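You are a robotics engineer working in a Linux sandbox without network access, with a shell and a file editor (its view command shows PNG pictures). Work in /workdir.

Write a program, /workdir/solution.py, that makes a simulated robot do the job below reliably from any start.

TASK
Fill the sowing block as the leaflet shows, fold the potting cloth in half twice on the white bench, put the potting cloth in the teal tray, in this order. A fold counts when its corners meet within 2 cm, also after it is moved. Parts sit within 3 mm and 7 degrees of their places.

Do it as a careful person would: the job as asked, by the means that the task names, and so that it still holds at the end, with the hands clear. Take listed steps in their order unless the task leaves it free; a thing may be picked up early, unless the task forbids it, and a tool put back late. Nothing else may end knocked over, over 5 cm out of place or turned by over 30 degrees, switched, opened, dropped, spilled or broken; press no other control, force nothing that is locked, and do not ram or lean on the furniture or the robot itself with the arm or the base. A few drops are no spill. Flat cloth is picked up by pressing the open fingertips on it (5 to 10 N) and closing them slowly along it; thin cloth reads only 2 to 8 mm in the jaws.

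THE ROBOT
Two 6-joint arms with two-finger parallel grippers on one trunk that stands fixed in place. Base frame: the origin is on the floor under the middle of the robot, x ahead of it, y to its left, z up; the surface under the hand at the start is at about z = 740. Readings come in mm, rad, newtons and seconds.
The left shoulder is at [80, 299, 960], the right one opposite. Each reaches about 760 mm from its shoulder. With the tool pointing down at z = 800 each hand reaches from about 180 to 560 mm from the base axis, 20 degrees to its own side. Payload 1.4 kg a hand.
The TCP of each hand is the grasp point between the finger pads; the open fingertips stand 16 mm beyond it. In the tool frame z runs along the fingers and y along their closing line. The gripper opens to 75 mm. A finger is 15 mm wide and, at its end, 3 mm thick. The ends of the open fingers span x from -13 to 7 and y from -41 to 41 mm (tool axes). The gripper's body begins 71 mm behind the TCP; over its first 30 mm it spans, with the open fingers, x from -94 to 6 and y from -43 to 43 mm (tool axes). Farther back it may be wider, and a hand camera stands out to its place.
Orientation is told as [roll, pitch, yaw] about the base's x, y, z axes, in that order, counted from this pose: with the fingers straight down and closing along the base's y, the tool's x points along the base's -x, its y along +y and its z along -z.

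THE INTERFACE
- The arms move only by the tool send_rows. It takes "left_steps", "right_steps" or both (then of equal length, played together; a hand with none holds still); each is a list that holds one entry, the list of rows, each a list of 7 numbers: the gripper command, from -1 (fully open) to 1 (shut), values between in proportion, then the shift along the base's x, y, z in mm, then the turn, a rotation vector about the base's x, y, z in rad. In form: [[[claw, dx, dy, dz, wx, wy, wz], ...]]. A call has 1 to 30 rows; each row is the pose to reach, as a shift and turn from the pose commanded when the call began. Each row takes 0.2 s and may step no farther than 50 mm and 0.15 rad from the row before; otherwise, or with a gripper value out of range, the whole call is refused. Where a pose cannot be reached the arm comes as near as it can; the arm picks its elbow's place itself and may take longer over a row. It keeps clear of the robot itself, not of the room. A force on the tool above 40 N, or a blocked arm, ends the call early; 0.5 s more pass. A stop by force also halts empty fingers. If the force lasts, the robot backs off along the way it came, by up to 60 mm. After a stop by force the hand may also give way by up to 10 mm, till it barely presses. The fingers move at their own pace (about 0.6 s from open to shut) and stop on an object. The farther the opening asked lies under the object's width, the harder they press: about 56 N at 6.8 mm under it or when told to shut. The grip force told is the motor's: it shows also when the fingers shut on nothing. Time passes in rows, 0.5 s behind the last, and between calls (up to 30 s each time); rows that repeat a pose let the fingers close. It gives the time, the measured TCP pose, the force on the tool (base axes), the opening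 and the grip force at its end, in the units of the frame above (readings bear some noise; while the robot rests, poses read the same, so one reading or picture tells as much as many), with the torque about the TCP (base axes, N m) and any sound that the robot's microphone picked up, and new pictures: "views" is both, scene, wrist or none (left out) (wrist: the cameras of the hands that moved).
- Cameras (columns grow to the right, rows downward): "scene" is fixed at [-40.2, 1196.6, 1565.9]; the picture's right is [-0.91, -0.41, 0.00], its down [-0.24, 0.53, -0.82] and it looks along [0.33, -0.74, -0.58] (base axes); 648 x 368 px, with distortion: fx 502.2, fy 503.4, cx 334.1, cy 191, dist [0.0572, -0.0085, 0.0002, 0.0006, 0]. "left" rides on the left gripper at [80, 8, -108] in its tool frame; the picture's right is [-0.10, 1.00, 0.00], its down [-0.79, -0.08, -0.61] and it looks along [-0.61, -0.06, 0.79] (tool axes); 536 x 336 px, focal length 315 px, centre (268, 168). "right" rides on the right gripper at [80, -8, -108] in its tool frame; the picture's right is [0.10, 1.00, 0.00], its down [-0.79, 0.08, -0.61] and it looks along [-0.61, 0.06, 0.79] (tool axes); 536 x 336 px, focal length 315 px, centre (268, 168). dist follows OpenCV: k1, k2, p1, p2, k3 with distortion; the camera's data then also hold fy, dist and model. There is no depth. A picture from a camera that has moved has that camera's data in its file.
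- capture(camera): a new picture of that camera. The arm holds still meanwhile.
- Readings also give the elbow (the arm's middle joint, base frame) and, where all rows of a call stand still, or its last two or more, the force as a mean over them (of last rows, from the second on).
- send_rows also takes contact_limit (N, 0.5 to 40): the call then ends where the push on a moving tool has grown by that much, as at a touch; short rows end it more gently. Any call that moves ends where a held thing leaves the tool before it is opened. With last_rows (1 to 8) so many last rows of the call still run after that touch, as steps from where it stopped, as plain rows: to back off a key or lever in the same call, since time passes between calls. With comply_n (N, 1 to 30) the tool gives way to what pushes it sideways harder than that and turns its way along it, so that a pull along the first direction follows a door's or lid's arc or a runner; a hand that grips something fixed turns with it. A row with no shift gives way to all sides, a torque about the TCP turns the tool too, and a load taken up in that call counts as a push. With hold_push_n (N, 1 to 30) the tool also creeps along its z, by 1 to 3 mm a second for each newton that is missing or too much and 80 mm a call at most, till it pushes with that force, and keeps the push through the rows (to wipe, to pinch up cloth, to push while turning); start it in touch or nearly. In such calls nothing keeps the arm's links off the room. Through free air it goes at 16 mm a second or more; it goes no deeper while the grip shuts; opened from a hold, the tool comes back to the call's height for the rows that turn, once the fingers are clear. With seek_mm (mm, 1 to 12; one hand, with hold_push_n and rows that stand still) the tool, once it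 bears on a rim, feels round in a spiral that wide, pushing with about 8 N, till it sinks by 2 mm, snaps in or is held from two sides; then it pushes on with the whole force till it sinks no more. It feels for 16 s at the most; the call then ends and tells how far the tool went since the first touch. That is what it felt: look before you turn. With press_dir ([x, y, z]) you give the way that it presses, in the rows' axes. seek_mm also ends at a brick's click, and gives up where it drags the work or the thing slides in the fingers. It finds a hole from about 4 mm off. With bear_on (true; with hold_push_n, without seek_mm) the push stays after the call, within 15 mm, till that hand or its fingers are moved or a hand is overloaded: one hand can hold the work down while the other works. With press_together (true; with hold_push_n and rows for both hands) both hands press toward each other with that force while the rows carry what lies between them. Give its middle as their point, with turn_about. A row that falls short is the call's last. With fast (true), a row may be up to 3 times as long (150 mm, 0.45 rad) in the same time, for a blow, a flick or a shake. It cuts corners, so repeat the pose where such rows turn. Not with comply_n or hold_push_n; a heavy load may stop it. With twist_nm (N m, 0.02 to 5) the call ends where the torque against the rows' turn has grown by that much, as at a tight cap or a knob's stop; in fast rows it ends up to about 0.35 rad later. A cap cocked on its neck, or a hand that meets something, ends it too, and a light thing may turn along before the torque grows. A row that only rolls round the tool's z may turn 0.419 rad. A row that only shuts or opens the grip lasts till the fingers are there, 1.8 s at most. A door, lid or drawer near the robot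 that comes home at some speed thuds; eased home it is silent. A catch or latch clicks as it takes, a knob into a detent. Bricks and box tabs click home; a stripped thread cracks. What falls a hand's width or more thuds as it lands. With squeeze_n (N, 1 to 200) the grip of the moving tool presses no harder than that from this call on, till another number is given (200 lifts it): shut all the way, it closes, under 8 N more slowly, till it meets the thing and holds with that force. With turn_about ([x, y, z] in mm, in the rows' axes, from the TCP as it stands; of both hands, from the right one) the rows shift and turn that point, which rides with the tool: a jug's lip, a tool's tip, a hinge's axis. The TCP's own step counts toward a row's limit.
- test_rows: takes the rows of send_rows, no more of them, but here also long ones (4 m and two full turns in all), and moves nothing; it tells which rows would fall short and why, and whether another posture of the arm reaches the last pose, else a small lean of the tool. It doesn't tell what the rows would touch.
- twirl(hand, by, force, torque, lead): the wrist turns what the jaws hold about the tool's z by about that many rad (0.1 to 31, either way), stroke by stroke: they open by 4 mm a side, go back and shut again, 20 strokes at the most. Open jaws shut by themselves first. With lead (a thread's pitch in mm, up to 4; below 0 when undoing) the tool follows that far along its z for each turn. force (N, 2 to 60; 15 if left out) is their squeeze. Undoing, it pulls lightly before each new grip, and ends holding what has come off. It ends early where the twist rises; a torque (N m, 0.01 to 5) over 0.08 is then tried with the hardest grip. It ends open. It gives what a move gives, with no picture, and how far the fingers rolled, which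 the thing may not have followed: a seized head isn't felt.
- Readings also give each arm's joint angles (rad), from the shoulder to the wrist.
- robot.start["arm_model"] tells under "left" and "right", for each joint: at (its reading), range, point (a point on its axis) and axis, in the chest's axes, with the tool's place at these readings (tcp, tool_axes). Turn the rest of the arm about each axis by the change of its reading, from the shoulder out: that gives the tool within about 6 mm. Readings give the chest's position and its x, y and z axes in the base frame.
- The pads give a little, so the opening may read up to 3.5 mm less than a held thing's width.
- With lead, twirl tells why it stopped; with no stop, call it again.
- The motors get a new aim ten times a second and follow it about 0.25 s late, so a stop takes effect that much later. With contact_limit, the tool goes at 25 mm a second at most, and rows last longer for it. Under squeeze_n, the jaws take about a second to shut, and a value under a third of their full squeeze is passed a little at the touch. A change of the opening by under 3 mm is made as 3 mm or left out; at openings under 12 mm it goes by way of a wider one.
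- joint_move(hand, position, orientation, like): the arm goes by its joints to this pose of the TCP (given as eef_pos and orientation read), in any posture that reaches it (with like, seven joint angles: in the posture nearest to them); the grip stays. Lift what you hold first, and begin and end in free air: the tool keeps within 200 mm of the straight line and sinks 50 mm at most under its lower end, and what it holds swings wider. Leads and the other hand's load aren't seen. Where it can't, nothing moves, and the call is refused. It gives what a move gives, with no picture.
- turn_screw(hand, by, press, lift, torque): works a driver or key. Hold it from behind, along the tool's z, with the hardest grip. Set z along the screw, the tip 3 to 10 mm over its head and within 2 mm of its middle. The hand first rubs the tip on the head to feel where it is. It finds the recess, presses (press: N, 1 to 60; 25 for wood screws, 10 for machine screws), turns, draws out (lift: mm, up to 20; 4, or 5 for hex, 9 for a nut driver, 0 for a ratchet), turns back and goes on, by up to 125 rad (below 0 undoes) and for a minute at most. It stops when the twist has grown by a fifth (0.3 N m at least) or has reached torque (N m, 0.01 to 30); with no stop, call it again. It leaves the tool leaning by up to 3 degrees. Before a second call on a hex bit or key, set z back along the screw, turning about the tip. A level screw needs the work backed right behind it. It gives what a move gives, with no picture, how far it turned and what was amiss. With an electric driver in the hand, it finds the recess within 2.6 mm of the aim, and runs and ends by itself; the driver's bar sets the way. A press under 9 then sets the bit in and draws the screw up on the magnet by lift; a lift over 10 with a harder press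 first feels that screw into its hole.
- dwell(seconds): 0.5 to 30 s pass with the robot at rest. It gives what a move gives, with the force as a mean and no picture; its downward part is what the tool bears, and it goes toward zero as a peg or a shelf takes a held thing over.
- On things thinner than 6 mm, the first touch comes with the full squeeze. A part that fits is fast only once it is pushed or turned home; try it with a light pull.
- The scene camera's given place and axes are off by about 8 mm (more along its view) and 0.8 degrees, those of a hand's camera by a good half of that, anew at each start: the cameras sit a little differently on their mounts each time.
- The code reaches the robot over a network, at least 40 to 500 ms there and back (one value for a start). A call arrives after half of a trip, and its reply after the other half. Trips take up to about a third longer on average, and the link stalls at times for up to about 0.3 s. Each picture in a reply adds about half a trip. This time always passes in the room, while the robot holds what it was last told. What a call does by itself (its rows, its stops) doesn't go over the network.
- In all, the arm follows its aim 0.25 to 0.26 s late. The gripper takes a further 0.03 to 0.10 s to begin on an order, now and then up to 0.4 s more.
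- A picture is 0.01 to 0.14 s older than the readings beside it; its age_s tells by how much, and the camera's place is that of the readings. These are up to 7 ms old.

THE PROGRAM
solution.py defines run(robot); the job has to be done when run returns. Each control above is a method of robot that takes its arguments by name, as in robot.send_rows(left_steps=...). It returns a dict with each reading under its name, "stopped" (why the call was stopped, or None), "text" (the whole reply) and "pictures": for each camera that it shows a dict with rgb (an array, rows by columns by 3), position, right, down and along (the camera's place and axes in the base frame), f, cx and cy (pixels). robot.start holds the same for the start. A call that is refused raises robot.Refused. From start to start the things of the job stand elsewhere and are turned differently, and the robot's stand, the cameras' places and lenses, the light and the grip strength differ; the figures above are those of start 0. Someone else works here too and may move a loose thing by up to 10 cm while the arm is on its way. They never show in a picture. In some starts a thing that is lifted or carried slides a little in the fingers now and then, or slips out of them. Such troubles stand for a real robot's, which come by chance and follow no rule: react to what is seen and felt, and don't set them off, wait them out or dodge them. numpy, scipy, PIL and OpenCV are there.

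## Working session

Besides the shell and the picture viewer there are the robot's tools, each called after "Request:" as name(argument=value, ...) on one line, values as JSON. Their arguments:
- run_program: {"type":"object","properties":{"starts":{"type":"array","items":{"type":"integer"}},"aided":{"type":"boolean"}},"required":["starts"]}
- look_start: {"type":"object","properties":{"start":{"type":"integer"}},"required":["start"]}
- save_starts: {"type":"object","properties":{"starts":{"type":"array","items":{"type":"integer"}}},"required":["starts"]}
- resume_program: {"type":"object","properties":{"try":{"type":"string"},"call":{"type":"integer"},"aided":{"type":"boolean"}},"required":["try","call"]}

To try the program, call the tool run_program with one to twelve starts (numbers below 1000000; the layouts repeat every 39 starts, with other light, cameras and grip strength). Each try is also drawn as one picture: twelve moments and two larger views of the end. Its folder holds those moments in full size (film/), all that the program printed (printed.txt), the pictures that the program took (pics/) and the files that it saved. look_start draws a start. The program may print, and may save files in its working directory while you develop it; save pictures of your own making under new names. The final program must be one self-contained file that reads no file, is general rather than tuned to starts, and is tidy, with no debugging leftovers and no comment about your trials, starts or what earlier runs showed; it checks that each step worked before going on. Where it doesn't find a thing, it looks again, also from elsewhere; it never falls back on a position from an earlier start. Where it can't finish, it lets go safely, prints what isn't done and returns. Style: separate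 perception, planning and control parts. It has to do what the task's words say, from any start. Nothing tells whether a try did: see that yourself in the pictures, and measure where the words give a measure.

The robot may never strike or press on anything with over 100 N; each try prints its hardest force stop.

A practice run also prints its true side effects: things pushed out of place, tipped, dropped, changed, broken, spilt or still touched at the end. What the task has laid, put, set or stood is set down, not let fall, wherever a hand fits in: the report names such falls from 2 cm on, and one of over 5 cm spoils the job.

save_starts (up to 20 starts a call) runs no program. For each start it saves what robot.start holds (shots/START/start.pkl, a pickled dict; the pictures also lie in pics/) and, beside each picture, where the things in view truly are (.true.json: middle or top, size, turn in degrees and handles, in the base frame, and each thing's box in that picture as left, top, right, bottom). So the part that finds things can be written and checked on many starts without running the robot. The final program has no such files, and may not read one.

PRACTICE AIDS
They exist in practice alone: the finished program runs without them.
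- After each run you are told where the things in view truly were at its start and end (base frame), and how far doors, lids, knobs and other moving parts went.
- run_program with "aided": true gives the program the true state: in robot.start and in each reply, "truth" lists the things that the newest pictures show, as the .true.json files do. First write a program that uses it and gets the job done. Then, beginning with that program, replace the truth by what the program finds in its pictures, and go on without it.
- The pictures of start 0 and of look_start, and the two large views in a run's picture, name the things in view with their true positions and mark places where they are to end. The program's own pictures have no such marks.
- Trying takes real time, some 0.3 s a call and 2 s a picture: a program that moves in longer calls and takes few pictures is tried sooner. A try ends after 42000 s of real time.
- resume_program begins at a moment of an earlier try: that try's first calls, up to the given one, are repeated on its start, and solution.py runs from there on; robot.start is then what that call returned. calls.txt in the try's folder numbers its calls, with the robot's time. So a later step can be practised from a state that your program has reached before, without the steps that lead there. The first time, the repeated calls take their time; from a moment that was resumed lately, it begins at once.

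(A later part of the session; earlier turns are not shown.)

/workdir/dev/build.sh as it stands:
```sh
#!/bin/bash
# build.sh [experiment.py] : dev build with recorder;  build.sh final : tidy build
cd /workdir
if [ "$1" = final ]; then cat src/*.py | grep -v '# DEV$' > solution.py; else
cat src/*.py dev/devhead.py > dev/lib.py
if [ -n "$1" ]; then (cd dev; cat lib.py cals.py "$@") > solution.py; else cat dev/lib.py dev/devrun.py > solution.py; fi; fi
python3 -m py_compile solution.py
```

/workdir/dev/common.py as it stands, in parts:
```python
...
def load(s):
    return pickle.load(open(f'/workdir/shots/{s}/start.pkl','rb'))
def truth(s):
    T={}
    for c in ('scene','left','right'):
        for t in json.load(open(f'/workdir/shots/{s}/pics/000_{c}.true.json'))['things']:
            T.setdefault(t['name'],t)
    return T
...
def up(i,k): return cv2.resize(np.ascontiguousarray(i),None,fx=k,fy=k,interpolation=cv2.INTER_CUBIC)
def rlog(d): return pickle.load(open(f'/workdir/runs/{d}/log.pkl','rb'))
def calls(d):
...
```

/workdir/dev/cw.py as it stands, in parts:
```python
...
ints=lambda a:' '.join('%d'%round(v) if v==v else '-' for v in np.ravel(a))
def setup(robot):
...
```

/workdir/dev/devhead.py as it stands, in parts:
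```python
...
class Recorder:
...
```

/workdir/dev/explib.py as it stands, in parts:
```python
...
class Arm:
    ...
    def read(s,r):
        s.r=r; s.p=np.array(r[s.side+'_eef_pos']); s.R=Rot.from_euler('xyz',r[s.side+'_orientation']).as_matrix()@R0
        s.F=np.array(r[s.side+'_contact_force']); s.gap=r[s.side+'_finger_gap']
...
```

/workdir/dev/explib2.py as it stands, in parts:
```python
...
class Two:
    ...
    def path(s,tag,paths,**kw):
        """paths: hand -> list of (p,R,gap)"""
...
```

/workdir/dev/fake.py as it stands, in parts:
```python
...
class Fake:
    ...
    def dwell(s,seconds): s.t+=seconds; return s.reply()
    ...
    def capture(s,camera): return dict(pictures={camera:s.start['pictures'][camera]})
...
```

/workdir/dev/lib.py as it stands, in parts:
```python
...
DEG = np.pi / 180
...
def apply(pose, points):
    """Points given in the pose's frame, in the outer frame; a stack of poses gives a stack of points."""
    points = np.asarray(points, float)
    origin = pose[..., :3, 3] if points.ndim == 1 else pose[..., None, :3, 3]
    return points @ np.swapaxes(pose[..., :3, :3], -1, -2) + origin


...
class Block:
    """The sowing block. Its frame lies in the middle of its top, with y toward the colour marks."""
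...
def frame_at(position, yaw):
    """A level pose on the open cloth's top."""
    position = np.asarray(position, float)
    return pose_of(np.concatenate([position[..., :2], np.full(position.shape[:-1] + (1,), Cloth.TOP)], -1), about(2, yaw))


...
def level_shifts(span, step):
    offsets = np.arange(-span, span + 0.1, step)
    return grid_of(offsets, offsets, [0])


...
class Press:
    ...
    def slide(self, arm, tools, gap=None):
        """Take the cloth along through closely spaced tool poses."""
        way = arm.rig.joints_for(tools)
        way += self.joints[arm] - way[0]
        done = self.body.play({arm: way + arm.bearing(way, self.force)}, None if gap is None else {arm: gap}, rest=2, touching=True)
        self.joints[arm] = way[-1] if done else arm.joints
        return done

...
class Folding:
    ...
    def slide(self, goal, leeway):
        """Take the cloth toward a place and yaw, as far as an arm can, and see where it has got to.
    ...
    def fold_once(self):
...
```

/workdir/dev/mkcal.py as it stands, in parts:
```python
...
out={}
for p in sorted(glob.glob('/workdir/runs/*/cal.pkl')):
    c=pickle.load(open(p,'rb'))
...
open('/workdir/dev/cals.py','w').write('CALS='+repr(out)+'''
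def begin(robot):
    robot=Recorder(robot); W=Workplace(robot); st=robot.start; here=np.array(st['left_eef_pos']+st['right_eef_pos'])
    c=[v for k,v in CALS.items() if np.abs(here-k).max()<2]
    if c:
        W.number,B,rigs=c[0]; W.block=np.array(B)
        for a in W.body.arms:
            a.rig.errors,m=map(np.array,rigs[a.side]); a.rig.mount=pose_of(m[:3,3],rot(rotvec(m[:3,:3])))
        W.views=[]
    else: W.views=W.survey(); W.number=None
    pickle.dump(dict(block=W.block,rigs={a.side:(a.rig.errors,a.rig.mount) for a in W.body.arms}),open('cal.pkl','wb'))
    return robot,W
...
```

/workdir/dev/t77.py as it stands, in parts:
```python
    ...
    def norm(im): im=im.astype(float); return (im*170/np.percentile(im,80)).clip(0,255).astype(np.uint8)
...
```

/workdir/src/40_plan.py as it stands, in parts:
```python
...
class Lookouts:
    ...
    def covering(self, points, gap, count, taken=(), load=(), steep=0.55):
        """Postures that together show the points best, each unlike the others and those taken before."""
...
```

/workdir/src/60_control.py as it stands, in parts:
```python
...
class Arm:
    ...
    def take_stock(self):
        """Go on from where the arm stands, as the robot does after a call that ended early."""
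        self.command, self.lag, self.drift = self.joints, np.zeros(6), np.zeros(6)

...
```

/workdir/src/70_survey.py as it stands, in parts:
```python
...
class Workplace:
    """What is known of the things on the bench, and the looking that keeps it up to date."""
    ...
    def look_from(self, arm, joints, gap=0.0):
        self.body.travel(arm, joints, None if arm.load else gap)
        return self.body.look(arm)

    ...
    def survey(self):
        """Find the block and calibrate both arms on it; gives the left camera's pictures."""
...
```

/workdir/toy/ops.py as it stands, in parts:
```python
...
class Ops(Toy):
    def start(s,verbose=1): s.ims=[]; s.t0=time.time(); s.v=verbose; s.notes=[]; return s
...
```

```bash
cd /workdir; grep "found" runs/084_start68/log.txt | cut -c1-120; echo; for d in runs/084_start* runs/068_start*; do echo -n "${d##*/}: "; grep "found" $d/log.txt | awk '{printf "%s ", $NF}' | cut -c1-150; done; ls runs/*/log.pkl | tr '\n' ' ' | sed 's/runs\///g; s/\/log.pkl//g; s/_start/_/g' | cut -c1-1800
```

```text
[60 96s] found blue seed tube [504.41 405.44 740.75] [-0.01 -0.    1.  ] 0.68
[60 96s] found yellow seed tube [481.62 249.62 740.49] [-0.  0.  1.] 0.64
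[60 96s] found red seed tube [396.63 332.56 740.5 ] [ 0. -0.  1.] 0.71
[60 96s] found purple seed tube [491.95 173.7  740.09] [-0.  0.  1.] 0.65
[60 96s] found green seed tube [358.47 242.75 740.64] [ 0.01 -0.    1.  ] 0.67
[60 96s] found dust blower [487.01 546.57 740.72] [-0. -0.  1.] 0.74
[60 96s] found soil tamper [511.65 460.57 740.58] [-0.  0.  1.] 0.74
[60 96s] found seedling dibber [333.32 398.71 739.81] [ 0. -0.  1.] 0.68
[60 96s] found leaf brush [295.31 197.37 740.1 ] [-0. -0.  1.] 0.63
[60 96s] found dropper bottle [310.28 473.57 739.92] [-0.  0.  1.] 0.54
[75 138s] found dropper bottle [710.43 493.25 755.59] [ 0.2  -0.98 -0.07] 0.58

084_start41: 0.49 0.5 0.58 0.48 0.58 0.52 0.65 0.63 0.55 0.64 0.5 0.51 0.51 0.55 0.53 0.51 0.54 0.51 
084_start61: 0.71 0.61 0.6 0.64 0.71 0.73 0.68 0.69 0.66 0.56 
084_start63: 0.56 0.54 0.55 0.55 0.58 0.69 0.61 0.55 0.49 0.61 0.52 0.55 0.54 0.56 0.52 0.54 0.53 
084_start64: 0.55 0.49 0.57 0.57 0.6 0.66 0.67 0.68 0.63 0.57 0.54 0.54 
084_start65: 0.74 0.71 0.69 0.6 0.73 0.73 0.74 0.68 0.64 0.71 0.55 0.73 0.67 0.61 
084_start66: 0.52 0.58 0.52 0.64 0.65 0.77 0.82 0.55 0.57 0.71 0.57 0.6 0.57 
084_start67: 0.6 0.62 0.67 0.59 0.63 0.59 0.72 0.6 0.64 0.66 
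084_start68: 0.68 0.64 0.71 0.65 0.67 0.74 0.74 0.68 0.63 0.54 0.58 
084_start69: 0.63 0.58 0.6 0.6 0.63 0.67 0.73 0.65 0.66 0.58 
084_start70: 0.7 0.62 0.62 0.61 0.6 0.68 0.72 0.63 0.56 0.6 0.56 
084_start71: 0.68 0.6 0.59 0.61 0.64 0.63 0.73 0.66 0.64 0.64 
084_start72: 0.7 0.6 0.69 0.66 0.59 0.75 0.7 0.67 0.68 0.72 
068_start0: 0.62 0.67 0.55 0.73 0.64 0.8 0.74 0.67 0.75 0.69 0.63 0.65 0.72 0.7 0.79 0.76 0.64 0.73 0.69 
068_start1: 0.65 0.59 0.64 0.61 0.66 0.66 0.72 0.64 0.58 0.58 
068_start15: 0.66 0.58 0.72 0.63 0.64 0.71 0.74 0.65 0.65 0.62 
068_start17: 0.66 0.63 0.62 0.63 0.55 0.69 0.69 0.64 0.56 0.61 0.57 0.57 
068_start18: 0.66 0.59 0.53 0.67 0.68 0.75 0.69 0.65 0.61 0.65 0.54 
068_start19: 0.69 0.68 0.72 0.66 0.69 0.76 0.8 0.71 0.67 0.7 
068_start20: 0.78 0.68 0.65 0.63 0.71 0.77 0.72 0.72 0.68 0.77 
068_start21: 0.62 0.67 0.72 0.6 0.72 0.75 0.66 0.68 0.68 0.74 
068_start3: 0.57 0.52 0.61 0.53 0.5 0.6 0.6 0.47 0.53 0.51 0.51 0.56 0.48 0.51 0.51 0.58 0.51 0.49 0.48 0.52 
068_start5: 0.71 0.74 0.69 0.63 0.64 0.78 0.75 0.71 0.68 0.65 
068_start8: 0.55 0.56 0.54 0.58 0.57 0.67 0.65 0.54 0.58 0.57 0.56 0.55 0.55 0.5 0.62 0.61 0.65 0.7 0.6 0.62 0.63 0.69 0.5 0.53 
068_start9: 0.68 0.6 0.62 0.69 0.66 0.7 0.72 0.68 0.61 0.66 0.63 0.62 0.64 
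003_3 005_18 005_24 005_9 006_5 007_5 008_5 009_5 010_5 011_0 012_0 012_1 013_1 014_0 015_0 016_0 018_12 018_16 018_23 018_30 018_36 018_7 019_16 023_10 023_6 024_10 024_11 024_16 024_30 024_6 025_11 025_12 026_10 026_11 026_12 026_13 026_16 026_30 026_6 027_10 027_12 027_13 028_11 028_12 028_16 028_6 029_12 029_13 029_16 029_30 029_6 030_11 030_12 030_13 030_16 030_30 030_6 031_11 031_13 031_16 031_6 032_11 032_12 032_13 032_16 032_6 033_11 033_12 033_13 033_16 033_6 035_133 035_16 035_172 035_211 035_55 035_94 036_133 036_16 036_172 036_211 036_55 036_94 037_133 037_16 037_172 037_211 037_55 037_94 038_16 038_55 039_16 040_12 040_13 040_16 040_55 040_6 040_94 044_133 044_16 044_172 044_211 044_55 044_94 045_133 045_16 045_172 045_211 045_250 045_55 045_94 046_11 046_12 046_13 046_133 046_16 046_172 046_211 046_250 046_4 046_55 046_6 046_94 047_11 047_12 047_13 047_133 047_16 047_172 047_211 047_250 047_55 047_94 048_11 048_133 048_211 048_94 049_133 049_16 049_172 049_250 049_55 049_94 051_133 051_211 052_11 052_12 052_13 052_133 052_16 052_172 052_211 052_250 052_55 052_94 053_11 053_12 053_133 053_16 053_172 053_211 053_250 053_55 053_94 054_11 054_12 054_133 054_16 054_172 054_211 054_250 054_55 054_94 056_133 056_211 058_7 
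```

```bash
cd /workdir; awk '/search teal/{f=1} f' runs/084_start69/log.txt | grep -v settle | cut -c1-200 | head -20; cat runs/084_start69/printed.txt | head; grep -n "class Tray" -A14 src/10_things.py; cat src/28_seecloth.py
```

```text
[418 728s]   search teal tray (array([ 525.47, -366.62,  -90.51]), np.float64(1.0), np.float64(1.8))
[427 744s]   search potting cloth (array([469.32, -82.64,  10.24]), np.float64(1.0), np.float64(0.8))
[427 744s] SHOT start 427 271,48,2 330,-271,1 667,-215,1 609,104,1 top 8 g 0.0 0.0
[427 744s] RESULT O start 0 at 469 -83 10 | -172,164 -171,-161 171,-165 171,159
[427 744s] OFFS O -2 -1 0 1 0 | 0 0 0 0 0 | 0 1 -1 -1 -1 | 1 -5 0 0 0
[427 744s] drape 0.3 [310, -52, -6, 13, 12, 13, 12, 0, 0, 14, 0, 20, 20]
[435 765s]   unmoved 0 31
[441 778s]   pinch [2.6, 2.5]
[457 818s]   search potting cloth (array([383.35, -67.03,  -4.47]), np.float64(0.95), np.float64(4.5))
[458 818s] SHOT fold 457 481,79,1 371,-219,0 444,-228,1 477,88,1 top 19 g 24.6 0.0
[458 818s] RESULT S fold 74 at 383 -67 -4 | 86,153 0,-152 73,-156 81,162
[458 818s] OFFS S - -5 4 -1 0 | 0 -3 -6 -3 -1 | 0 -1 -1 0 2 | 2 -3 -11 -16 -22
[458 818s] flip inf False
[458 818s] slide 1 0.1 [ 461. -122.   93.] [359. -14.  93.  54. -57.   0.   2.   8.]
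[462 833s]   unmoved 0 11
[479 866s]   search potting cloth (array([369.48,  -7.02,  19.59]), np.float64(0.75), np.float64(8.3))
[488 881s]   search potting cloth (array([370.89,  -2.41,  21.4 ]), np.float64(0.75), np.float64(9.4))
[497 898s]   search potting cloth (array([370.57,  -2.18,  21.27]), np.float64(0.75), np.float64(9.3))
[506 915s]   search potting cloth (array([371.59,  -3.45,  21.36]), np.float64(0.7), np.float64(8.8))
[506 915s] FAILED Traceback (most recent call last):
Stopped: the cloth lies crumpled. Not done: fold it in half again; put the cloth in the teal tray.
133:class Tray:
134-    """The teal tray. Its frame lies on the bench under its middle."""
135-
136-    INNER = np.array([107.0, 117.0])
137-    OUTER = Outline(INNER + 4)
138-    FLOOR, RIM = BENCH + 4, BENCH + 25
139-
140-
141-def frame_at(position, yaw):
142-    """A level pose on the open cloth's top."""
143-    position = np.asarray(position, float)
144-    return pose_of(np.concatenate([position[..., :2], np.full(position.shape[:-1] + (1,), Cloth.TOP)], -1), about(2, yaw))
145-
146-
147-def place_of(frame):


# ======================================================================================================
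# Perception: the bench from above, the cloth and the tray
# ======================================================================================================

class Chart:
    """Pictures laid onto a level plane: how much each spot looks like cloth, like the tray and like the bare bench.

    sights are pairs of a view and a mask of its usable pixels. Close and steep rays count most.
    """

    CELL = 2.0
    SPOTS = grid_of(np.arange(120, 860, CELL), np.arange(-720, 360, CELL)).reshape(370, 540, 2)

    def __init__(self, sights, height):
        spots = np.dstack([self.SPOTS, np.full(self.SPOTS.shape[:2], height)])
        total, weight = 0.0, 1e-12
        for view, usable in sights:
            pixels, rays = view.project(spots), view.camera[:3, 3] - spots
            share = (sample(usable, pixels) > 0.99) * (300 / np.linalg.norm(rays, axis=2))**6 * unit(rays)[..., 2]**12
            colours = np.dstack([soft(view.red, 0.05, 0.38), soft(-view.red, 0.1, 0.4),
                                 soft(np.hypot(view.red, view.blue), 0.16, 0.08) * soft(view.light, 0.2, 0.35)])
            total, weight = total + share[..., None] * sample(colours, pixels), weight + share
        self.cloth, self.teal, self.bare = cv2.split((total / weight[..., None]).astype(np.float32))
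        self.seen = (weight > 1e-7).astype(np.float32)

    def at(self, layer, points):
        return sample(layer, ((points[..., :2] - self.SPOTS[0, 0]) / self.CELL)[..., ::-1])

    def largest(self, mask):
        """The places of the mask's largest patch."""
        count, labels, stats, _ = cv2.connectedComponentsWithStats(cv2.morphologyEx(mask.astype(np.uint8), cv2.MORPH_OPEN, np.ones((3, 3))))
        return self.SPOTS[labels == 1 + stats[1:, cv2.CC_STAT_AREA].argmax()] if count > 1 else np.zeros((0, 2))

    def borders(self, layer, points, normals, reach=30):
        """How far out along its normal from each point the layer ends; not a number where that is not seen."""
        steps = np.arange(-reach, reach) + 0.5
        across = np.cross(normals, UP)[:, None, None] * np.array([-4, 0, 4])[:, None, None]
        lines = points[:, None, None] + normals[:, None, None] * steps[:, None] + across
        values, seen = self.at(layer, lines).mean(1), self.at(self.seen, lines).min(1) > 0.99
        first = ((values < 0.5) | ~seen).argmax(1)
        near = np.abs(np.arange(len(steps)) + 0.5 - first[:, None]) < 4
        offsets = first - 4 + (values * near).sum(1) - reach
        return np.where((first >= 4) & (seen | ~near).all(1), offsets, np.nan)

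    def fit(self, layer, outline, frame):
        """Move a level frame till the outline lies on the layer's border."""
        slopes = np.c_[outline.normals[:, :2], np.cross(outline.points, outline.normals)[:, 2] / 100]
        for reach in (50, 40, 30):
            offsets = self.borders(layer, apply(frame, outline.points), outline.normals @ frame[:3, :3].T, reach)
            known = ~np.isnan(offsets)
            step = least_squares(lambda step: np.r_[slopes[known] @ step - offsets[known], step / 20], np.zeros(3), loss="soft_l1", f_scale=2).x
            frame = frame @ pose_of([*step[:2], 0], about(2, step[2] / 100))
        return Trace(outline, frame, offsets - slopes @ step)

    def find(self, layer, outline, edge, yaw=None):
        """The outline fitted to the layer's largest patch on the bench, turned about as given or else as fits best."""
        places = self.largest((layer > 0.7) & (self.SPOTS[..., 0] > edge))
        if len(places) * self.CELL**2 < 6000:
            return None
        middle, _, angle = cv2.minAreaRect(places.astype(np.float32))
        yaws = angle * DEG + np.arange(4) * np.pi / 2
        if yaw is not None:
            yaws = [yaws[np.abs(wrap(yaws - yaw)).argmin()]]
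        return min((self.fit(layer, outline, frame_at(middle, turn)) for turn in yaws), key=lambda trace: trace.misfit)

    def front_edge(self):
        """The x of the bench's front edge, as far as the robot's trunk leaves it in sight."""
        band = np.abs(self.SPOTS[0, :, 1] + 150) < 350
        bare, seen = (layer[:, band].sum(1) for layer in (self.bare, self.seen * (1 - self.teal)))
        gain = np.cumsum(0.35 * seen - bare)[self.SPOTS[:, 0, 0] < 400]
        return max(self.SPOTS[gain.argmax(), 0, 0], TRUNK_HALF[0])


@dataclass
class Trace:
    """An outline where it was seen, with how far the border lies outside each of its stations."""

    outline: Outline
    frame: np.ndarray
    offsets: np.ndarray

    @property
    def seen(self):
        return np.mean(~np.isnan(self.offsets))

    @property
    def misfit(self):
        return np.mean(np.minimum(np.nan_to_num(np.abs(self.offsets), nan=10), 20))

    @property
    def points(self):
        return apply(self.frame, self.outline.points + self.outline.normals * np.nan_to_num(self.offsets)[:, None])
```

View /workdir/runs/084_start69/film.png

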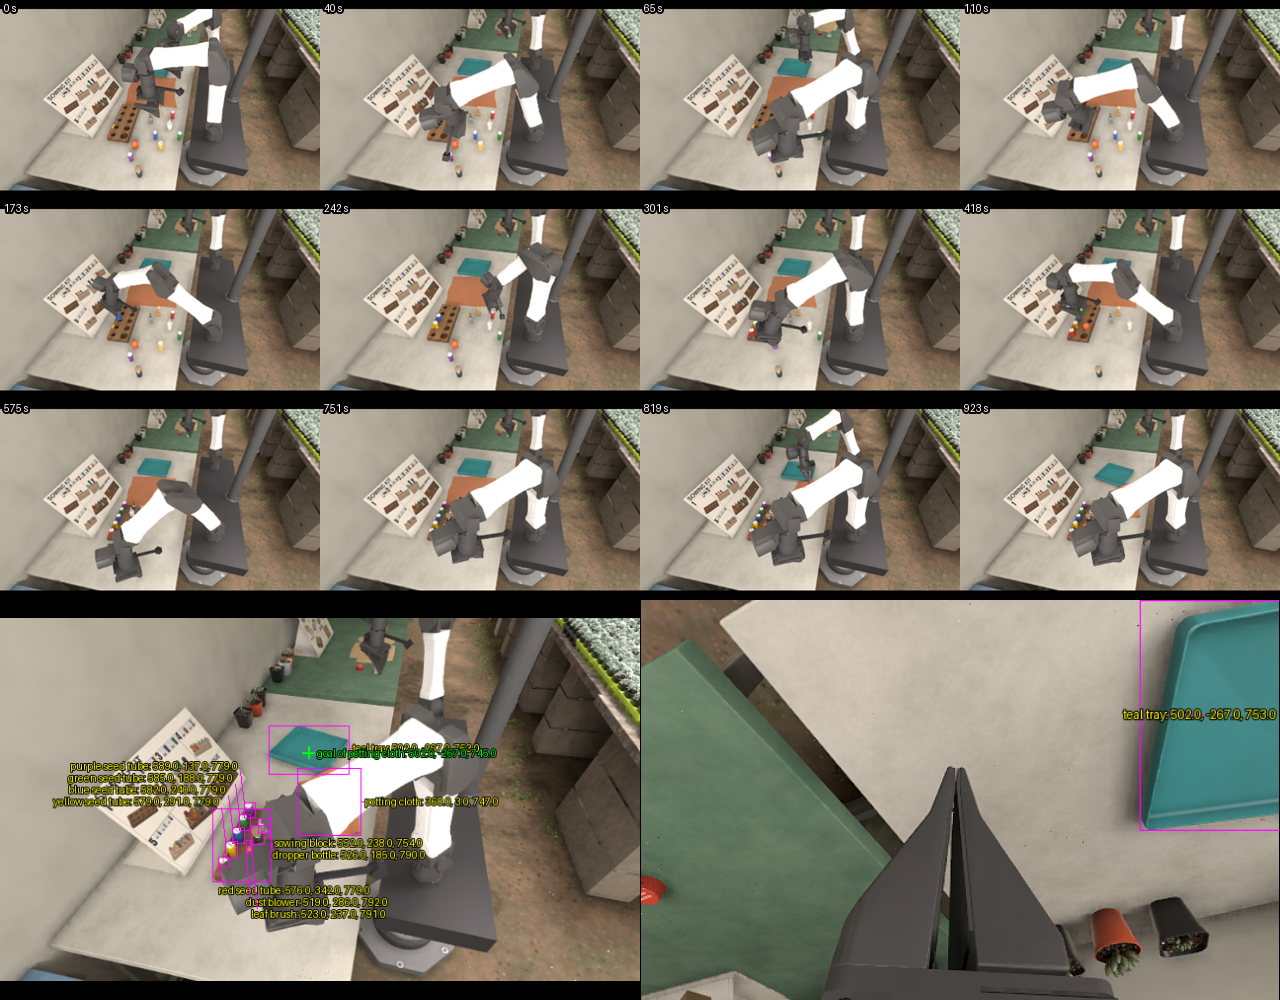

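```bash
cd /workdir/dev; cat > t92.py <<'EOF'
import sys; sys.path.insert(0,'/workdir/dev')
from common import *
import os; os.chdir('/tmp')
from lib import *
L=pickle.load(open('/workdir/dev/layouts.pkl','rb'))
for n in range(39):
    l=L[n]; C=l['C']; T=truth(n); P=np.concatenate([np.linspace(C[i],C[(i+1)%4],80) for i in range(4)])
    def d(t,half):
        q=np.abs(apply(np.linalg.inv(frame_at(t[:2],t[2]*DEG)),P)[:,:2])-half
        return round(np.where((q<0).all(1),q.max(1),np.linalg.norm(np.maximum(q,0),axis=1)).min())
    print(f"{n}:tray {l['tray'] and d(l['tray'],[121,111])}/{l['tray'] and d(l['tray'],[111,121])} blk {d(l['block'],Block.HALF)} top {T.get('potting cloth',{}).get('top_z',0)-740:.0f}",end=' | ')
EOF
python3 t92.py; cat rd.py; python3 -c "
import json
for c in ('scene','right'):
  for t in json.load(open(f'/workdir/shots/30/pics/000_{c}.true.json'))['things']:
    if 'tray' in t['name'] or 'cloth' in t['name']: print(t)" | cut -c1-400 | head -4
```

```text
0:tray None/None blk 0 top 16 | 1:tray 52/60 blk 18 top 3 | 2:tray 53/59 blk 20 top 2 | 3:tray 65/70 blk 62 top 3 | 4:tray 66/74 blk 44 top 2 | 5:tray 14/22 blk 43 top 2 | 6:tray 22/27 blk 39 top 3 | 7:tray 83/93 blk 78 top 4 | 8:tray None/None blk 187 top 3 | 9:tray 76/84 blk 32 top 3 | 10:tray 43/53 blk 103 top 18 | 11:tray 49/59 blk 123 top 3 | 12:tray 21/31 blk 86 top 3 | 13:tray 8/16 blk 29 top 3 | 14:tray 62/69 blk 46 top 2 | 15:tray None/None blk 26 top 3 | 16:tray 67/73 blk 31 top 3 | 17:tray 43/48 blk 49 top 2 | 18:tray None/None blk 46 top 3 | 19:tray 35/39 blk 58 top 3 | 20:tray 4/14 blk 47 top 3 | 21:tray None/None blk 94 top 3 | 22:tray 49/55 blk 59 top 3 | 23:tray 55/63 blk 120 top 3 | 24:tray 18/28 blk 85 top 2 | 25:tray 9/16 blk 61 top 3 | 26:tray 15/25 blk 74 top 3 | 27:tray 27/34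 blk 79 top 3 | 28:tray None/None blk 63 top 3 | 29:tray 40/45 blk 58 top 3 | 30:tray -12/-5 blk 10 top 8 | 31:tray 39/45 blk 76 top 3 | 32:tray 34/42 blk 131 top 3 | 33:tray 15/25 blk 52 top 3 | 34:tray None/None blk 86 top 3 | 35:tray 0/8 blk 88 top 3 | 36:tray 46/56 blk 59 top 3 | 37:tray 17/21 blk 35 top 3 | 38:tray 87/96 blk 145 top 2 | """rd.py RUN call dx dy gap: first-fold pinch from the hover at this call, shifted"""
from common import *; import sys
L=calls(sys.argv[1].replace('_','_start')); n=int(sys.argv[2]); S=[x[1] for x in L[n+1:] if x[0]=='send_rows'][:5]; dx,dy,gap=map(float,sys.argv[3:6]); g=1-2*gap/75
side={s:[[[g,dx*a,dy*a*(s[0]=='l'),z,0,0,0] for a,z in((0,8),(1,8),(1,8),(1,4),(1,0),(1,0))]] for s in('left_steps','right_steps')}
for k in S:
    for s in side:
        for r in k[s][0]: r[0]=max(r[0],g)
open('/workdir/solution.py','w').write('import numpy as np\nK='+repr([side]+S)+'''
def run(robot):
    C0=None
    for k in K:
        r=robot.send_rows(**{**k,'views':'wrist'}); t=[x for x in r.get('truth',[]) if x['name']=='potting cloth']; C=np.array(t[0]['own_corners']); C0=C if C0 is None else C0
        print(r['left_finger_gap'],r['left_eef_pos'][:2],(C-C0)[:,0].round().astype(int).tolist(),end=' | ')
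''')
{'name': 'potting cloth', 'centre': [474.0, -86.0, 741.0], 'corners': [[330.0, -271.0, 741.0], [667.0, -215.0, 741.0], [609.0, 104.0, 741.0], [271.0, 48.0, 742.0]], 'top_z': 748.0, 'own_corners': [[271.0, 48.0, 742.0], [330.0, -271.0, 741.0], [667.0, -215.0, 741.0], [609.0, 104.0, 741.0]], 'lies_open': 1.0, 'box': [226, 85, 373, 168]}
{'name': 'teal tray', 'top': [526.0, -365.0, 744.0], 'size': [214.0, 234.0], 'yaw': -91.0}
{'name': 'potting cloth', 'centre': [474.0, -86.0, 741.0], 'corners': [[330.0, -271.0, 741.0], [667.0, -215.0, 741.0], [609.0, 104.0, 741.0], [271.0, 48.0, 742.0]], 'top_z': 748.0, 'own_corners': [[271.0, 48.0, 742.0], [330.0, -271.0, 741.0], [667.0, -215.0, 741.0], [609.0, 104.0, 741.0]], 'lies_open': 1.0, 'box': [75, 42, 382, 267]}
{'name': 'teal tray', 'top': [526.0, -365.0, 744.0], 'size': [214.0, 234.0], 'yaw': -91.0}
```

Request:
save_starts(starts=[69,41,66,68])

```text
shots/69: start.pkl, pics/000_scene.true.json, pics/000_right.true.json, pics/000_left.true.json
shots/41: start.pkl, pics/000_scene.true.json, pics/000_right.true.json, pics/000_left.true.json
shots/66: start.pkl, pics/000_scene.true.json, pics/000_right.true.json, pics/000_left.true.json
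shots/68: start.pkl, pics/000_scene.true.json, pics/000_right.true.json, pics/000_left.true.json
```

```bash
cd /workdir; cat src/20_see.py
```

```text
# ======================================================================================================
# Perception: pictures and edges
# ======================================================================================================

def sample(image, pixels):
    """The image's values at sub-pixel places of any array shape; zero outside."""
    flat = np.zeros((-(-max(pixels.size, 2) // 1024) * 512, 2), np.float32)
    count = pixels.size // 2
    flat[:count] = pixels.reshape(-1, 2)
    values = cv2.remap(image, flat.reshape(-1, 512, 2), None, cv2.INTER_LINEAR)
    return values.reshape(len(flat), -1)[:count].reshape(pixels.shape[:-1] + image.shape[2:])


def soft(value, low, high):
    """0 at low, 1 at high, linear between."""
    return np.clip((value - low) / (high - low), 0, 1).astype(np.float32)


class Lens:
    """A pinhole camera model."""

    def __init__(self, picture):
        self.focal = picture["f"]
        self.centre = np.array([picture["cx"], picture["cy"]]) - 0.5
        self.shape = picture["rgb"].shape[:2]

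    def project(self, camera, points):
        local = apply(np.linalg.inv(camera), points)
        pixels = local[..., :2] / np.maximum(local[..., 2:], 1.0) * self.focal + self.centre
        return np.clip(pixels, -5000, 5000)

    def free_of(self, camera, hulls, margin=3):
        """1 where none of the convex bodies covers the picture, with a margin in pixels."""
        free = np.ones(self.shape, np.uint8)
        for hull in hulls:
            if apply(np.linalg.inv(camera), hull)[:, 2].min() > 5:
                cv2.fillConvexPoly(free, cv2.convexHull(np.round(self.project(camera, hull)).astype(np.int32)), 0)
        kernel = np.ones((2 * margin + 1,) * 2, np.uint8)
        return cv2.erode(free, kernel, borderType=cv2.BORDER_CONSTANT, borderValue=0).astype(np.float32)


class View:
    """A picture of a hand camera, with colours told relative to the bench's white.

    load and other are the hulls of what the hand holds, in the tool frame, and of the other arm.
    """

    def __init__(self, picture, rig, joints, gap, load=(), other=()):
        self.rig, self.lens, self.joints, self.gap, self.load, self.other = rig, rig.lens, joints, gap, load, other
        rgb = picture["rgb"].astype(np.float32)
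        self.edges = cv2.GaussianBlur(np.sqrt(rgb + 8), (0, 0), 0.7)
        right, down = (cv2.Sobel(self.edges, -1, *order, scale=1 / 8) for order in ((1, 0), (0, 1)))
        self.tensor = cv2.GaussianBlur(np.dstack([(right * right).sum(2), (right * down).sum(2), (down * down).sum(2)]), (0, 0), 1.2)
        self.place()
        smooth = cv2.GaussianBlur(rgb, (0, 0), 0.8) + 6
        relative = smooth / self.bench_white(smooth)
        self.light = relative.mean(2)
        self.red = np.log(relative[..., 0] / relative[..., 1])
        self.blue = np.log(relative[..., 2] / relative[..., 1])

    def place(self, pitch=0.0):
        """Take the camera's pose from the rig's present calibration, with the wrist pitched by so much more."""
        self.tool = self.rig.tool(self.joints + pitch * np.eye(6)[3])
        self.camera = self.tool @ self.rig.mount
        pixels = grid_of(*map(np.arange, self.lens.shape))[:, ::-1]
        beyond = np.abs(self.on_plane(pixels, TRUNK_MIDDLE[2] + TRUNK_HALF[2]) - TRUNK_MIDDLE) - TRUNK_HALF
        past_trunk = (beyond[:, :2].max(1) > 8) | (self.camera[0, 3] > 250) | (self.camera[2, 3] < 860)
        self.free = self.lens.free_of(self.rig.mount, Hand.hulls(self.gap)) * past_trunk.reshape(self.lens.shape)

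    def bench_white(self, rgb):
        pixels = grid_of(np.arange(0, self.lens.shape[1], 4), np.arange(0, self.lens.shape[0], 4))
        colours, spots = sample(rgb, pixels), self.on_plane(pixels, BENCH)
        plain = ((sample(self.free, pixels) > 0.5) & (colours.max(1) < 1.35 * colours.min(1)) & (colours[:, 1] > 100)
                 & (np.abs(spots[:, 0] - 450) < 300) & (np.abs(spots[:, 1]) < 650))
        if plain.sum() > 150:
            self.rig.white = np.median(colours[plain], 0)
        return self.rig.white

    def project(self, points):
        return self.lens.project(self.camera, points)

    def on_plane(self, pixels, height):
        rays = np.concatenate([(pixels - self.lens.centre) / self.lens.focal, np.ones_like(pixels[..., :1])], -1)
        rays = rays @ self.camera[:3, :3].T
        return self.camera[:3, 3] + rays * (height - self.camera[2, 3]) / np.minimum(rays[..., 2:], -1e-3)

    def free_of(self, hulls, margin=2):
        return self.free * self.lens.free_of(self.camera, hulls, margin)

    def normals(self, points, directions):
        """Pixels of points on an edge, and the edge's normals in the picture."""
        pixels = self.project(points)
        along = unit(self.project(points + directions * 0.5) - pixels)
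        return pixels, along[..., ::-1] * [1, -1]

    def find_edges(self, pixels, normals, reach):
        """Offset and weight of the strongest colour edge within reach along each normal."""
        steps = np.arange(-reach - 0.5, reach + 0.51, 0.25)
        profile = sample(self.edges, pixels[:, None] + steps[:, None] * normals[:, None])
        slope, steps = np.linalg.norm(profile[:, 4:] - profile[:, :-4], axis=2), steps[2:-2]
        peak, strength = slope.argmax(1), slope.max(1)
        crest = np.maximum(slope - 0.8 * strength[:, None], 0) * (np.abs(steps - steps[peak, None]) < 1.1)
        offsets = (crest * steps).sum(1) / (crest.sum(1) + 1e-9)
        return offsets, np.minimum(strength / 1.2, 1) * (peak > 0) * (peak < len(steps) - 1)


@dataclass
class Fit:
    pose: np.ndarray
    covariance: np.ndarray
    support: float
    count: int


def spread_of(shift, turn, axes=np.eye(3)):
    """Information matrix of a pose known to these standard deviations along and about the axes."""
    scaled = np.kron(np.eye(2), axes) / np.r_[np.broadcast_to(shift, 3), np.broadcast_to(turn, 3)]
    return scaled @ scaled.T


def snap(view, usable, outline, pose, shifts):
    """Of the shifted poses, the one whose outline lies on the strongest edges, and that strength from 0 to 1."""
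    points, directions = outline(apply(np.linalg.inv(pose), view.camera[:3, 3]))
    normals = view.normals(apply(pose, points), directions @ pose[:3, :3].T)[1]
    pixels = view.project(apply(pose, points) + shifts[:, None])
    step = np.linalg.norm(sample(view.edges, pixels + 0.8 * normals) - sample(view.edges, pixels - 0.8 * normals), axis=2)
    seen = sample(usable, pixels)
    strengths = (seen * step / (step + 0.9)).sum(1) / (seen.sum(1) + 0.2 * len(points))
    return shifted(pose, shifts[strengths.argmax()]), strengths.max()


def align(sights, outline, pose, information, reaches, prior=None):
    """Move a thing's pose till its outline lies on the edges in the pictures.

    sights are pairs of a view and a mask of its usable pixels; information tells how firmly the pose is tied to
    the prior. The support is the share of the visible outline that ends on an edge.
    """
    prior = pose if prior is None else prior
    hessian, support, count = information, 0.0, 0
    for reach in reaches:
        found = []
        for view, usable in sights:
            points, directions = outline(apply(np.linalg.inv(pose), view.camera[:3, 3]))
            pixels, normals = view.normals(apply(pose, points), directions @ pose[:3, :3].T)
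            seen = sample(usable, pixels) > 0.99
            offsets, weights = view.find_edges(pixels[seen], normals[seen], reach)
            found.append((view, points[seen], pixels[seen] + normals[seen] * offsets[:, None], normals[seen], weights))
        weights = np.concatenate([entry[4] for entry in found])

        def misses(trial):
            return np.concatenate([((view.project(apply(trial, points)) - goals) * normals).sum(1)
                                   for view, points, goals, normals, _ in found])

        for _ in range(3):
            miss = misses(pose)
            slopes = np.array([(misses(nudged(pose, step)) - miss) / step.sum()
                               for step in np.diag([0.01] * 3 + [1e-4] * 3)])
            weighted = slopes * (weights**2 / (1 + (miss / max(reach / 4, 0.4))**2))
            hessian = weighted @ slopes.T + information
            pose = nudged(pose, -np.linalg.solve(hessian, weighted @ miss + information @ twist_between(prior, pose)))
        count = len(weights)
        support = ((np.abs(misses(pose)) < 0.8) & (weights > 0.2)).sum() / max(count, 1)
    return Fit(pose, np.linalg.inv(hessian), support, count)


# ======================================================================================================
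# Perception: the block, and what it tells about the arms
# ======================================================================================================

def levelled(block):
    return pose_of([*block[:2, 3], Block.TOP], about(2, heading(block[:3, 0])))


def search_block(view, usable, middle, span, yaws):
    """The likeliest level pose of the block's pattern of wood and holes, within span of middle."""
    cell = 4.0
    wood = soft(view.red, 0.15, 0.3) * soft(-view.blue, 0.15, 0.3) * soft(view.light, 0.12, 0.2) * soft(view.light, 0.8, 0.6)
    around_light = cv2.morphologyEx(view.light, cv2.MORPH_CLOSE, np.ones((41, 41), np.uint8))
    evidence = np.dstack([2 * wood - 1, soft(view.light / around_light, 0.85, 0.55) * 2]) * usable[..., None]
    offsets = np.arange(-(span + 160) // cell, (span + 160) // cell + 1) * cell
    spots = grid_of(middle[0] + offsets, middle[1] + offsets, [Block.TOP]).reshape(len(offsets), -1, 3)
    woods, darks = cv2.split(sample(evidence, view.project(spots)))
    stencil = grid_of(np.arange(-38, 39) * cell, np.arange(-38, 39) * cell, [0])
    inside = (np.abs(spots[..., :2] - middle[:2]) <= span).all(-1)
    toward = -view.camera[:3, 2]
    best = (-np.inf, None)
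    for yaw in yaws:
        local = stencil @ about(2, yaw)
        rim = (np.linalg.norm(local[:, None] - Block.HOLES, axis=2) - Block.BORES).min(1)
        edge = (np.abs(local[:, :2]) - Block.HALF).max(1)
        zones = [(edge < -2) & (rim > 2), (edge > 4) & (edge < 14) & (stencil @ toward < 0), rim < -2]
        top, around, holes = ((zone / zone.sum()).reshape(77, 77).astype(np.float32) for zone in zones)
        score = np.where(inside, cv2.filter2D(woods, -1, top - 0.5 * around) + cv2.filter2D(darks, -1, holes - top), -9)
        if score.max() > best[0]:
            best = (score.max(), pose_of(spots[np.unravel_index(score.argmax(), score.shape)], about(2, yaw)))
    return best[1]


def find_block(view, usable_at, middle, span, yaws, flips=(0.0,)):
    """The best edge fit of the block around the search's result, which may be a hole's pitch off.

    usable_at gives the usable pixels for a pose of the block, or for an unknown one.
    """
    guess = search_block(view, usable_at(None), middle, span, yaws)
    guesses = [guess @ pose_of([slide, 0, 0], about(2, flip)) for slide in (0, -51, 51) for flip in flips]
    fits = [align([(view, usable_at(guess))], Block.outline, guess, spread_of(25, 4 * DEG), (9, 6, 4, 3, 2, 1.5))
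            for guess in guesses]
    return max(fits, key=lambda fit: fit.support * min(fit.count, 200))


class Rig:
    """Where an arm's tool and camera truly are, given its joint readings.

    The errors are a shift and turn of the workspace, which the joints follow only so far, joint offsets, sag under
    the hand's weight, and a shift and turn of the tool. The tool's place reads about true at the workspace's middle.
    """

    USUAL = np.r_[0, 0, 2, np.array([0, -0.5, 0, *[0] * 6, 0.25, 0.25, 0.8, 0.4]) * DEG, 0.7, 0, -1.1, 0, 0, 0]
    SPREAD = np.r_[12, 8, 3, np.array([0.3, 0.5, 1, 1, 0.3, 0.3, 2.8, 1.5, 3, 0.3, 0.4, 0.6, 0.7]) * DEG, [0.8] * 3, [0.25 * DEG] * 3]
    FOLLOWED = 0.15

    def __init__(self, start, side):
        picture = start["pictures"][side]
        self.kinematics, self.lens = Kinematics(start, side), Lens(picture)
        self.middle = np.array([400, self.kinematics.base[1], 850])
        self.errors = self.USUAL
        self.white = np.full(3, 180.0, np.float32)
        axes = rot(rotvec(np.array([picture["right"], picture["down"], picture["along"]]).T))
        self.mount = np.linalg.inv(read_pose(start, side)) @ pose_of(picture["position"], axes)

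    def bend(self, joints, errors):
        kinematics, small = self.kinematics, 1e-3
        move = pose_of(self.middle + small * errors[:3], rot(small * errors[3:6])) @ pose_of(-self.middle)
        follow = (kinematics.inverse(move @ kinematics.forward(joints)) - joints) / small
        follow *= self.FOLLOWED / np.maximum(np.abs(follow).max(-1, keepdims=True), self.FOLLOWED)
        return follow + errors[6:12] + kinematics.levers(joints) * np.r_[0, errors[12:16], 0]

    def tool(self, joints, errors=None):
        errors = self.errors if errors is None else errors
        return self.kinematics.forward(joints + self.bend(joints, errors)) @ pose_of(errors[16:19], rot(errors[19:]))

    def joints_for(self, tool, rounds=5):
        """The readings at which the tool truly has this pose."""
        joints = true = self.kinematics.inverse(tool @ np.linalg.inv(pose_of(self.errors[16:19], rot(self.errors[19:]))))
        for _ in range(rounds):
            joints = true - self.bend(joints, self.errors)
        return np.where(true[..., 2:3] > 0.25, joints, true)

    def fit_mount(self, view):
        """Correct the camera's place on the hand by the fingers' outline; tells whether that was found."""
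        points, directions = Hand.outline(view.gap)
        pixels, normals = view.normals(apply(view.tool, points), directions @ view.tool[:3, :3].T)
        grey = cv2.GaussianBlur(view.edges.mean(2), (0, 0), 2)
        slope = np.dstack([cv2.Sobel(grey, -1, 1, 0), cv2.Sobel(grey, -1, 0, 1)])
        shifts = grid_of(*[np.arange(-12, 12.1, 1.5)] * 3)
        across = (sample(slope, view.project(apply(view.tool, points + shifts[:, None]))) * normals).sum(2)
        guess = view.tool @ pose_of(shifts[np.minimum(np.abs(across), 3).sum(1).argmax()])
        fit = align([(view, self.lens.free_of(view.camera, []))], lambda eye: (points, directions), guess,
                    spread_of(8, 0.4 * DEG), (5, 3, 2, 1.5), view.tool)
        if fit.support > 0.6:
            self.mount = np.linalg.inv(fit.pose) @ view.camera
            view.place()
        return fit.support > 0.6


def read_pose(reply, side):
    axes = Rotation.from_euler("xyz", reply[side + "_orientation"]).as_matrix() @ about(1, np.pi)
    return pose_of(reply[side + "_eef_pos"], axes)


class Sighting:
    """The block's pose as one camera saw it, with the means to weigh a miss against it.

    Sightings with the same stay number saw the block at the same place.
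    """

    def __init__(self, view, fit, stay):
        self.rig, self.joints, self.stay = view.rig, view.joints, stay
        self.seen = np.linalg.inv(view.tool) @ fit.pose
        lever = fit.pose[:3, 3] - apply(view.tool, [0, 0, -170])
        play = np.block([[np.eye(3), np.cross(np.eye(3), lever).T], [np.zeros((3, 3)), np.eye(3)]])
        play = play * np.r_[[0.5] * 3, [0.12 * DEG] * 3]
        self.whiten = np.linalg.inv(np.linalg.cholesky(fit.covariance + play @ play.T))


def calibrate(sightings):
    """Fit the rigs' errors and the block's places to the sightings; gives its last place and each sighting's miss."""
    rigs, size = list(dict.fromkeys(sighting.rig for sighting in sightings)), len(Rig.SPREAD)
    joints, seen, whiten, stays = (np.array([getattr(sighting, name) for sighting in sightings])
                                   for name in ("joints", "seen", "whiten", "stay"))
    owners = np.array([rigs.index(sighting.rig) for sighting in sightings])

    def unpack(values):
        scaled, places = values[:size * len(rigs)].reshape(-1, size), values[size * len(rigs):].reshape(-1, 3)
        blocks = pose_of(places * [1, 1, 0] + Block.TOP * UP, about(2, places[:, 2] / 100))
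        return Rig.USUAL + scaled * Rig.SPREAD, blocks

    def misses(values):
        errors, blocks = unpack(values)
        tools, middles = np.zeros(seen.shape), []
        for k, rig in enumerate(rigs):
            poses = rig.tool(np.r_[joints[owners == k], [rig.kinematics.inverse(tool_pose(rig.middle))]], errors[k])
            tools[owners == k] = poses[:-1]
            middles.append((poses[-1, :3, 3] - rig.middle - [-1, -1, 2]) / 1.5)
        twists = twist_between(blocks[stays], tools @ seen)
        return np.concatenate([(whiten @ twists[..., None]).ravel(), *middles, values[:size * len(rigs)]])

    guess = [(rig.errors - Rig.USUAL) / Rig.SPREAD for rig in rigs]
    for k in np.unique(stays, return_index=True)[1]:
        block = sightings[k].rig.tool(joints[k]) @ seen[k]
        guess.append([*block[:2, 3], 100 * heading(block[:3, 0])])
    solution = least_squares(misses, np.concatenate(guess), loss="soft_l1", f_scale=2.5, max_nfev=20)
    errors, blocks = unpack(solution.x)
    for rig, found in zip(rigs, errors):
        rig.errors = found
    return blocks[-1], np.linalg.norm(solution.fun[:6 * len(sightings)].reshape(-1, 6), axis=1)
```

```bash
cd /workdir/dev; cat > mkres.py <<'EOF'
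"""mkres.py 084_69: dev/resdata.py with resume(robot) -> recorder, workplace"""
import sys,pickle,os,numpy as np
run,n=sys.argv[1].split('_'); d=f'/workdir/runs/{run}_start{n}'; c=pickle.load(open(d+'/cal.pkl','rb'))
st=c.get('start') or pickle.load(open(f'/workdir/shots/{n}/start.pkl','rb'))
def plain(x):
    if isinstance(x,dict): return {k:plain(v) for k,v in x.items() if k not in('rgb','text','truth')}
    if isinstance(x,(list,tuple)): return [plain(v) for v in x]
    return x.tolist() if hasattr(x,'tolist') else x
open('/workdir/dev/resdata.py','w').write('START='+repr(plain(st))+'\nCAL='+repr(plain({k:c[k] for k in('block','rigs')}))+'''
def begin(robot):
    robot=Recorder(robot); st=dict(START); r=robot.dwell(seconds=.5); st.update({k:v for k,v in r.items() if k!='pictures'})
    for p in st['pictures'].values(): p['rgb']=np.full((336,536,3),128,np.uint8)
    robot.start=START; W=Workplace(robot); W.block=np.array(CAL['block']); W.number=None
    for a in W.body.arms:
        a.rig.errors,a.rig.mount=map(np.array,CAL['rigs'][a.side]); a.read(r); a.take_stock(); a.opening=a.gap
    return robot,W
''')
EOF
python3 mkres.py 084_69; cat > p1.py <<'EOF'
def run(robot):
    robot,W=begin(robot); P=np.array([[420,-250,745.]])+level_shifts(30,15); taken=[]
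    for k in range(4):
        j=W.lookouts[W.right].covering(P,0.0,1,taken)[0]; taken.append(j); W.look_from(W.right,j)
EOF
./build.sh resdata.py p1.py; sed -i "s/pickle.dump(dict(block=W.block,/pickle.dump(dict(start=robot.start,block=W.block,/" y1.py
```

```text
(no output)
```

Request:
resume_program(try="084_start69", call=427, aided=true)

```text
start 69: the program ran to its end; ended at 781 s after 15 calls; force stops 0; side effects: none; picture: runs/086_start69/film.png
truly, at the start (base frame, mm): sowing block middle [552.0, 238.0, 754.0], turned -86.0 degrees; red seed tube middle [283.0, 139.0, 769.0], turned -175.0 degrees; yellow seed tube middle [307.0, 356.0, 769.0], turned -33.0 degrees; blue seed tube middle [349.0, 302.0, 769.0], turned -23.0 degrees; green seed tube middle [221.0, 277.0, 769.0], turned -140.0 degrees; purple seed tube middle [436.0, 447.0, 769.0], turned 103.0 degrees; soil tamper middle [375.0, 125.0, 775.0], turned -121.0 degrees; dust blower middle [440.0, 375.0, 782.0], turned -112.0 degrees; leaf brush middle [372.0, 508.0, 781.0], turned -68.0 degrees; dropper bottle middle [287.0, 218.0, 780.0], turned -93.0 degrees; seedling dibber middle [404.0, 199.0, 784.0], turned 92.0 degrees; potting cloth middle [474.0, -86.0, 741.0], its own corners [[271.0, 48.0, 742.0], [330.0, -271.0, 741.0], [667.0, -215.0, 741.0], [609.0, 104.0, 741.0]], 100% lying open; white bench top [548.0, -50.0, 740.0], turned -90.0 degrees; teal tray top [526.0, -365.0, 744.0], turned -91.0 degrees
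truly, at the end (base frame, mm): sowing block middle [552.0, 238.0, 754.0], turned -86.0 degrees; red seed tube middle [576.0, 342.0, 779.0], turned -64.0 degrees; yellow seed tube middle [579.0, 291.0, 779.0], turned -26.0 degrees; blue seed tube middle [582.0, 240.0, 779.0], turned -30.0 degrees; green seed tube middle [585.0, 188.0, 779.0], turned -73.0 degrees; purple seed tube middle [589.0, 137.0, 779.0], turned 64.0 degrees; soil tamper middle [516.0, 337.0, 785.0], turned -17.0 degrees; dust blower middle [519.0, 286.0, 792.0], turned -124.0 degrees; leaf brush middle [523.0, 237.0, 791.0], turned 180.0 degrees; dropper bottle middle [526.0, 185.0, 790.0], turned -157.0 degrees; seedling dibber middle [528.0, 134.0, 794.0], turned 89.0 degrees; potting cloth middle [474.0, -86.0, 741.0], its own corners [[271.0, 48.0, 742.0], [330.0, -271.0, 741.0], [667.0, -215.0, 741.0], [609.0, 104.0, 741.0]], 100% lying open; white bench top [548.0, -50.0, 740.0], turned -90.0 degrees; teal tray top [526.0, -365.0, 744.0], turned -91.0 degrees; teal tray middle [526.0, -365.0, 752.0], turned -91.0 degrees
```

```bash
cd /workdir; ls runs/086_start69/pics/*right*.png; python3 -c "
import cv2,numpy as np,glob
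f=sorted(glob.glob('runs/086_start69/pics/*right*.png'))[-4:]
I=[cv2.imread(x)[::-1,::-1] for x in f]; cv2.imwrite('view/a.png',np.vstack([np.hstack(I[:2]),np.hstack(I[2:4])]))"
```

```text
runs/086_start69/pics/476_right.png
runs/086_start69/pics/481_right.png
runs/086_start69/pics/485_right.png
runs/086_start69/pics/489_right.png
runs/086_start69/pics/492_right.png
```

View /workdir/view/a.png

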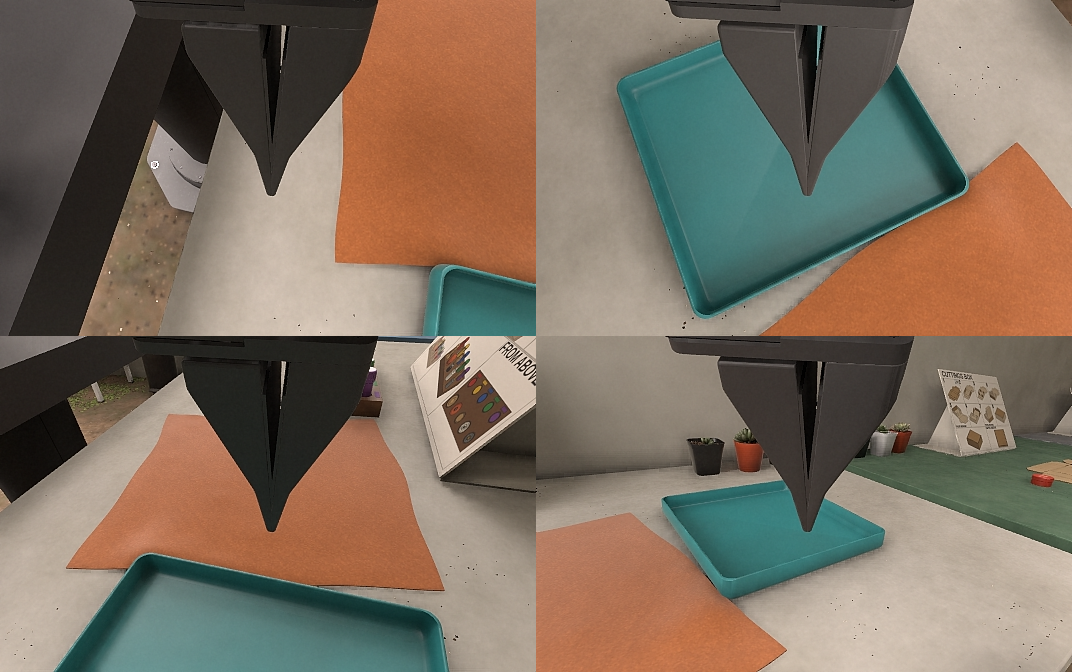

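```bash
cd /workdir/dev; cat > p1.py <<'EOF'
def run(robot):
    F=setup(robot); T=F.robot.T; F.workplace.places={}
    def tell(t): F.robot.capture(camera='scene'); print(t,T['teal tray'].get('top'),T['teal tray']['yaw'],ints(np.array(T['potting cloth']['own_corners'])[:,:2]),T['potting cloth']['top_z'])
    F.cloth=F.watch.survey(); tell('start')
    F.slide(np.array([450,-66,0.]),[15,5,3*DEG]); tell('slid')
    F.fold_once(); tell('fold')
EOF
./build.sh resdata.py cw.py p1.py
```

```text
(no output)
```

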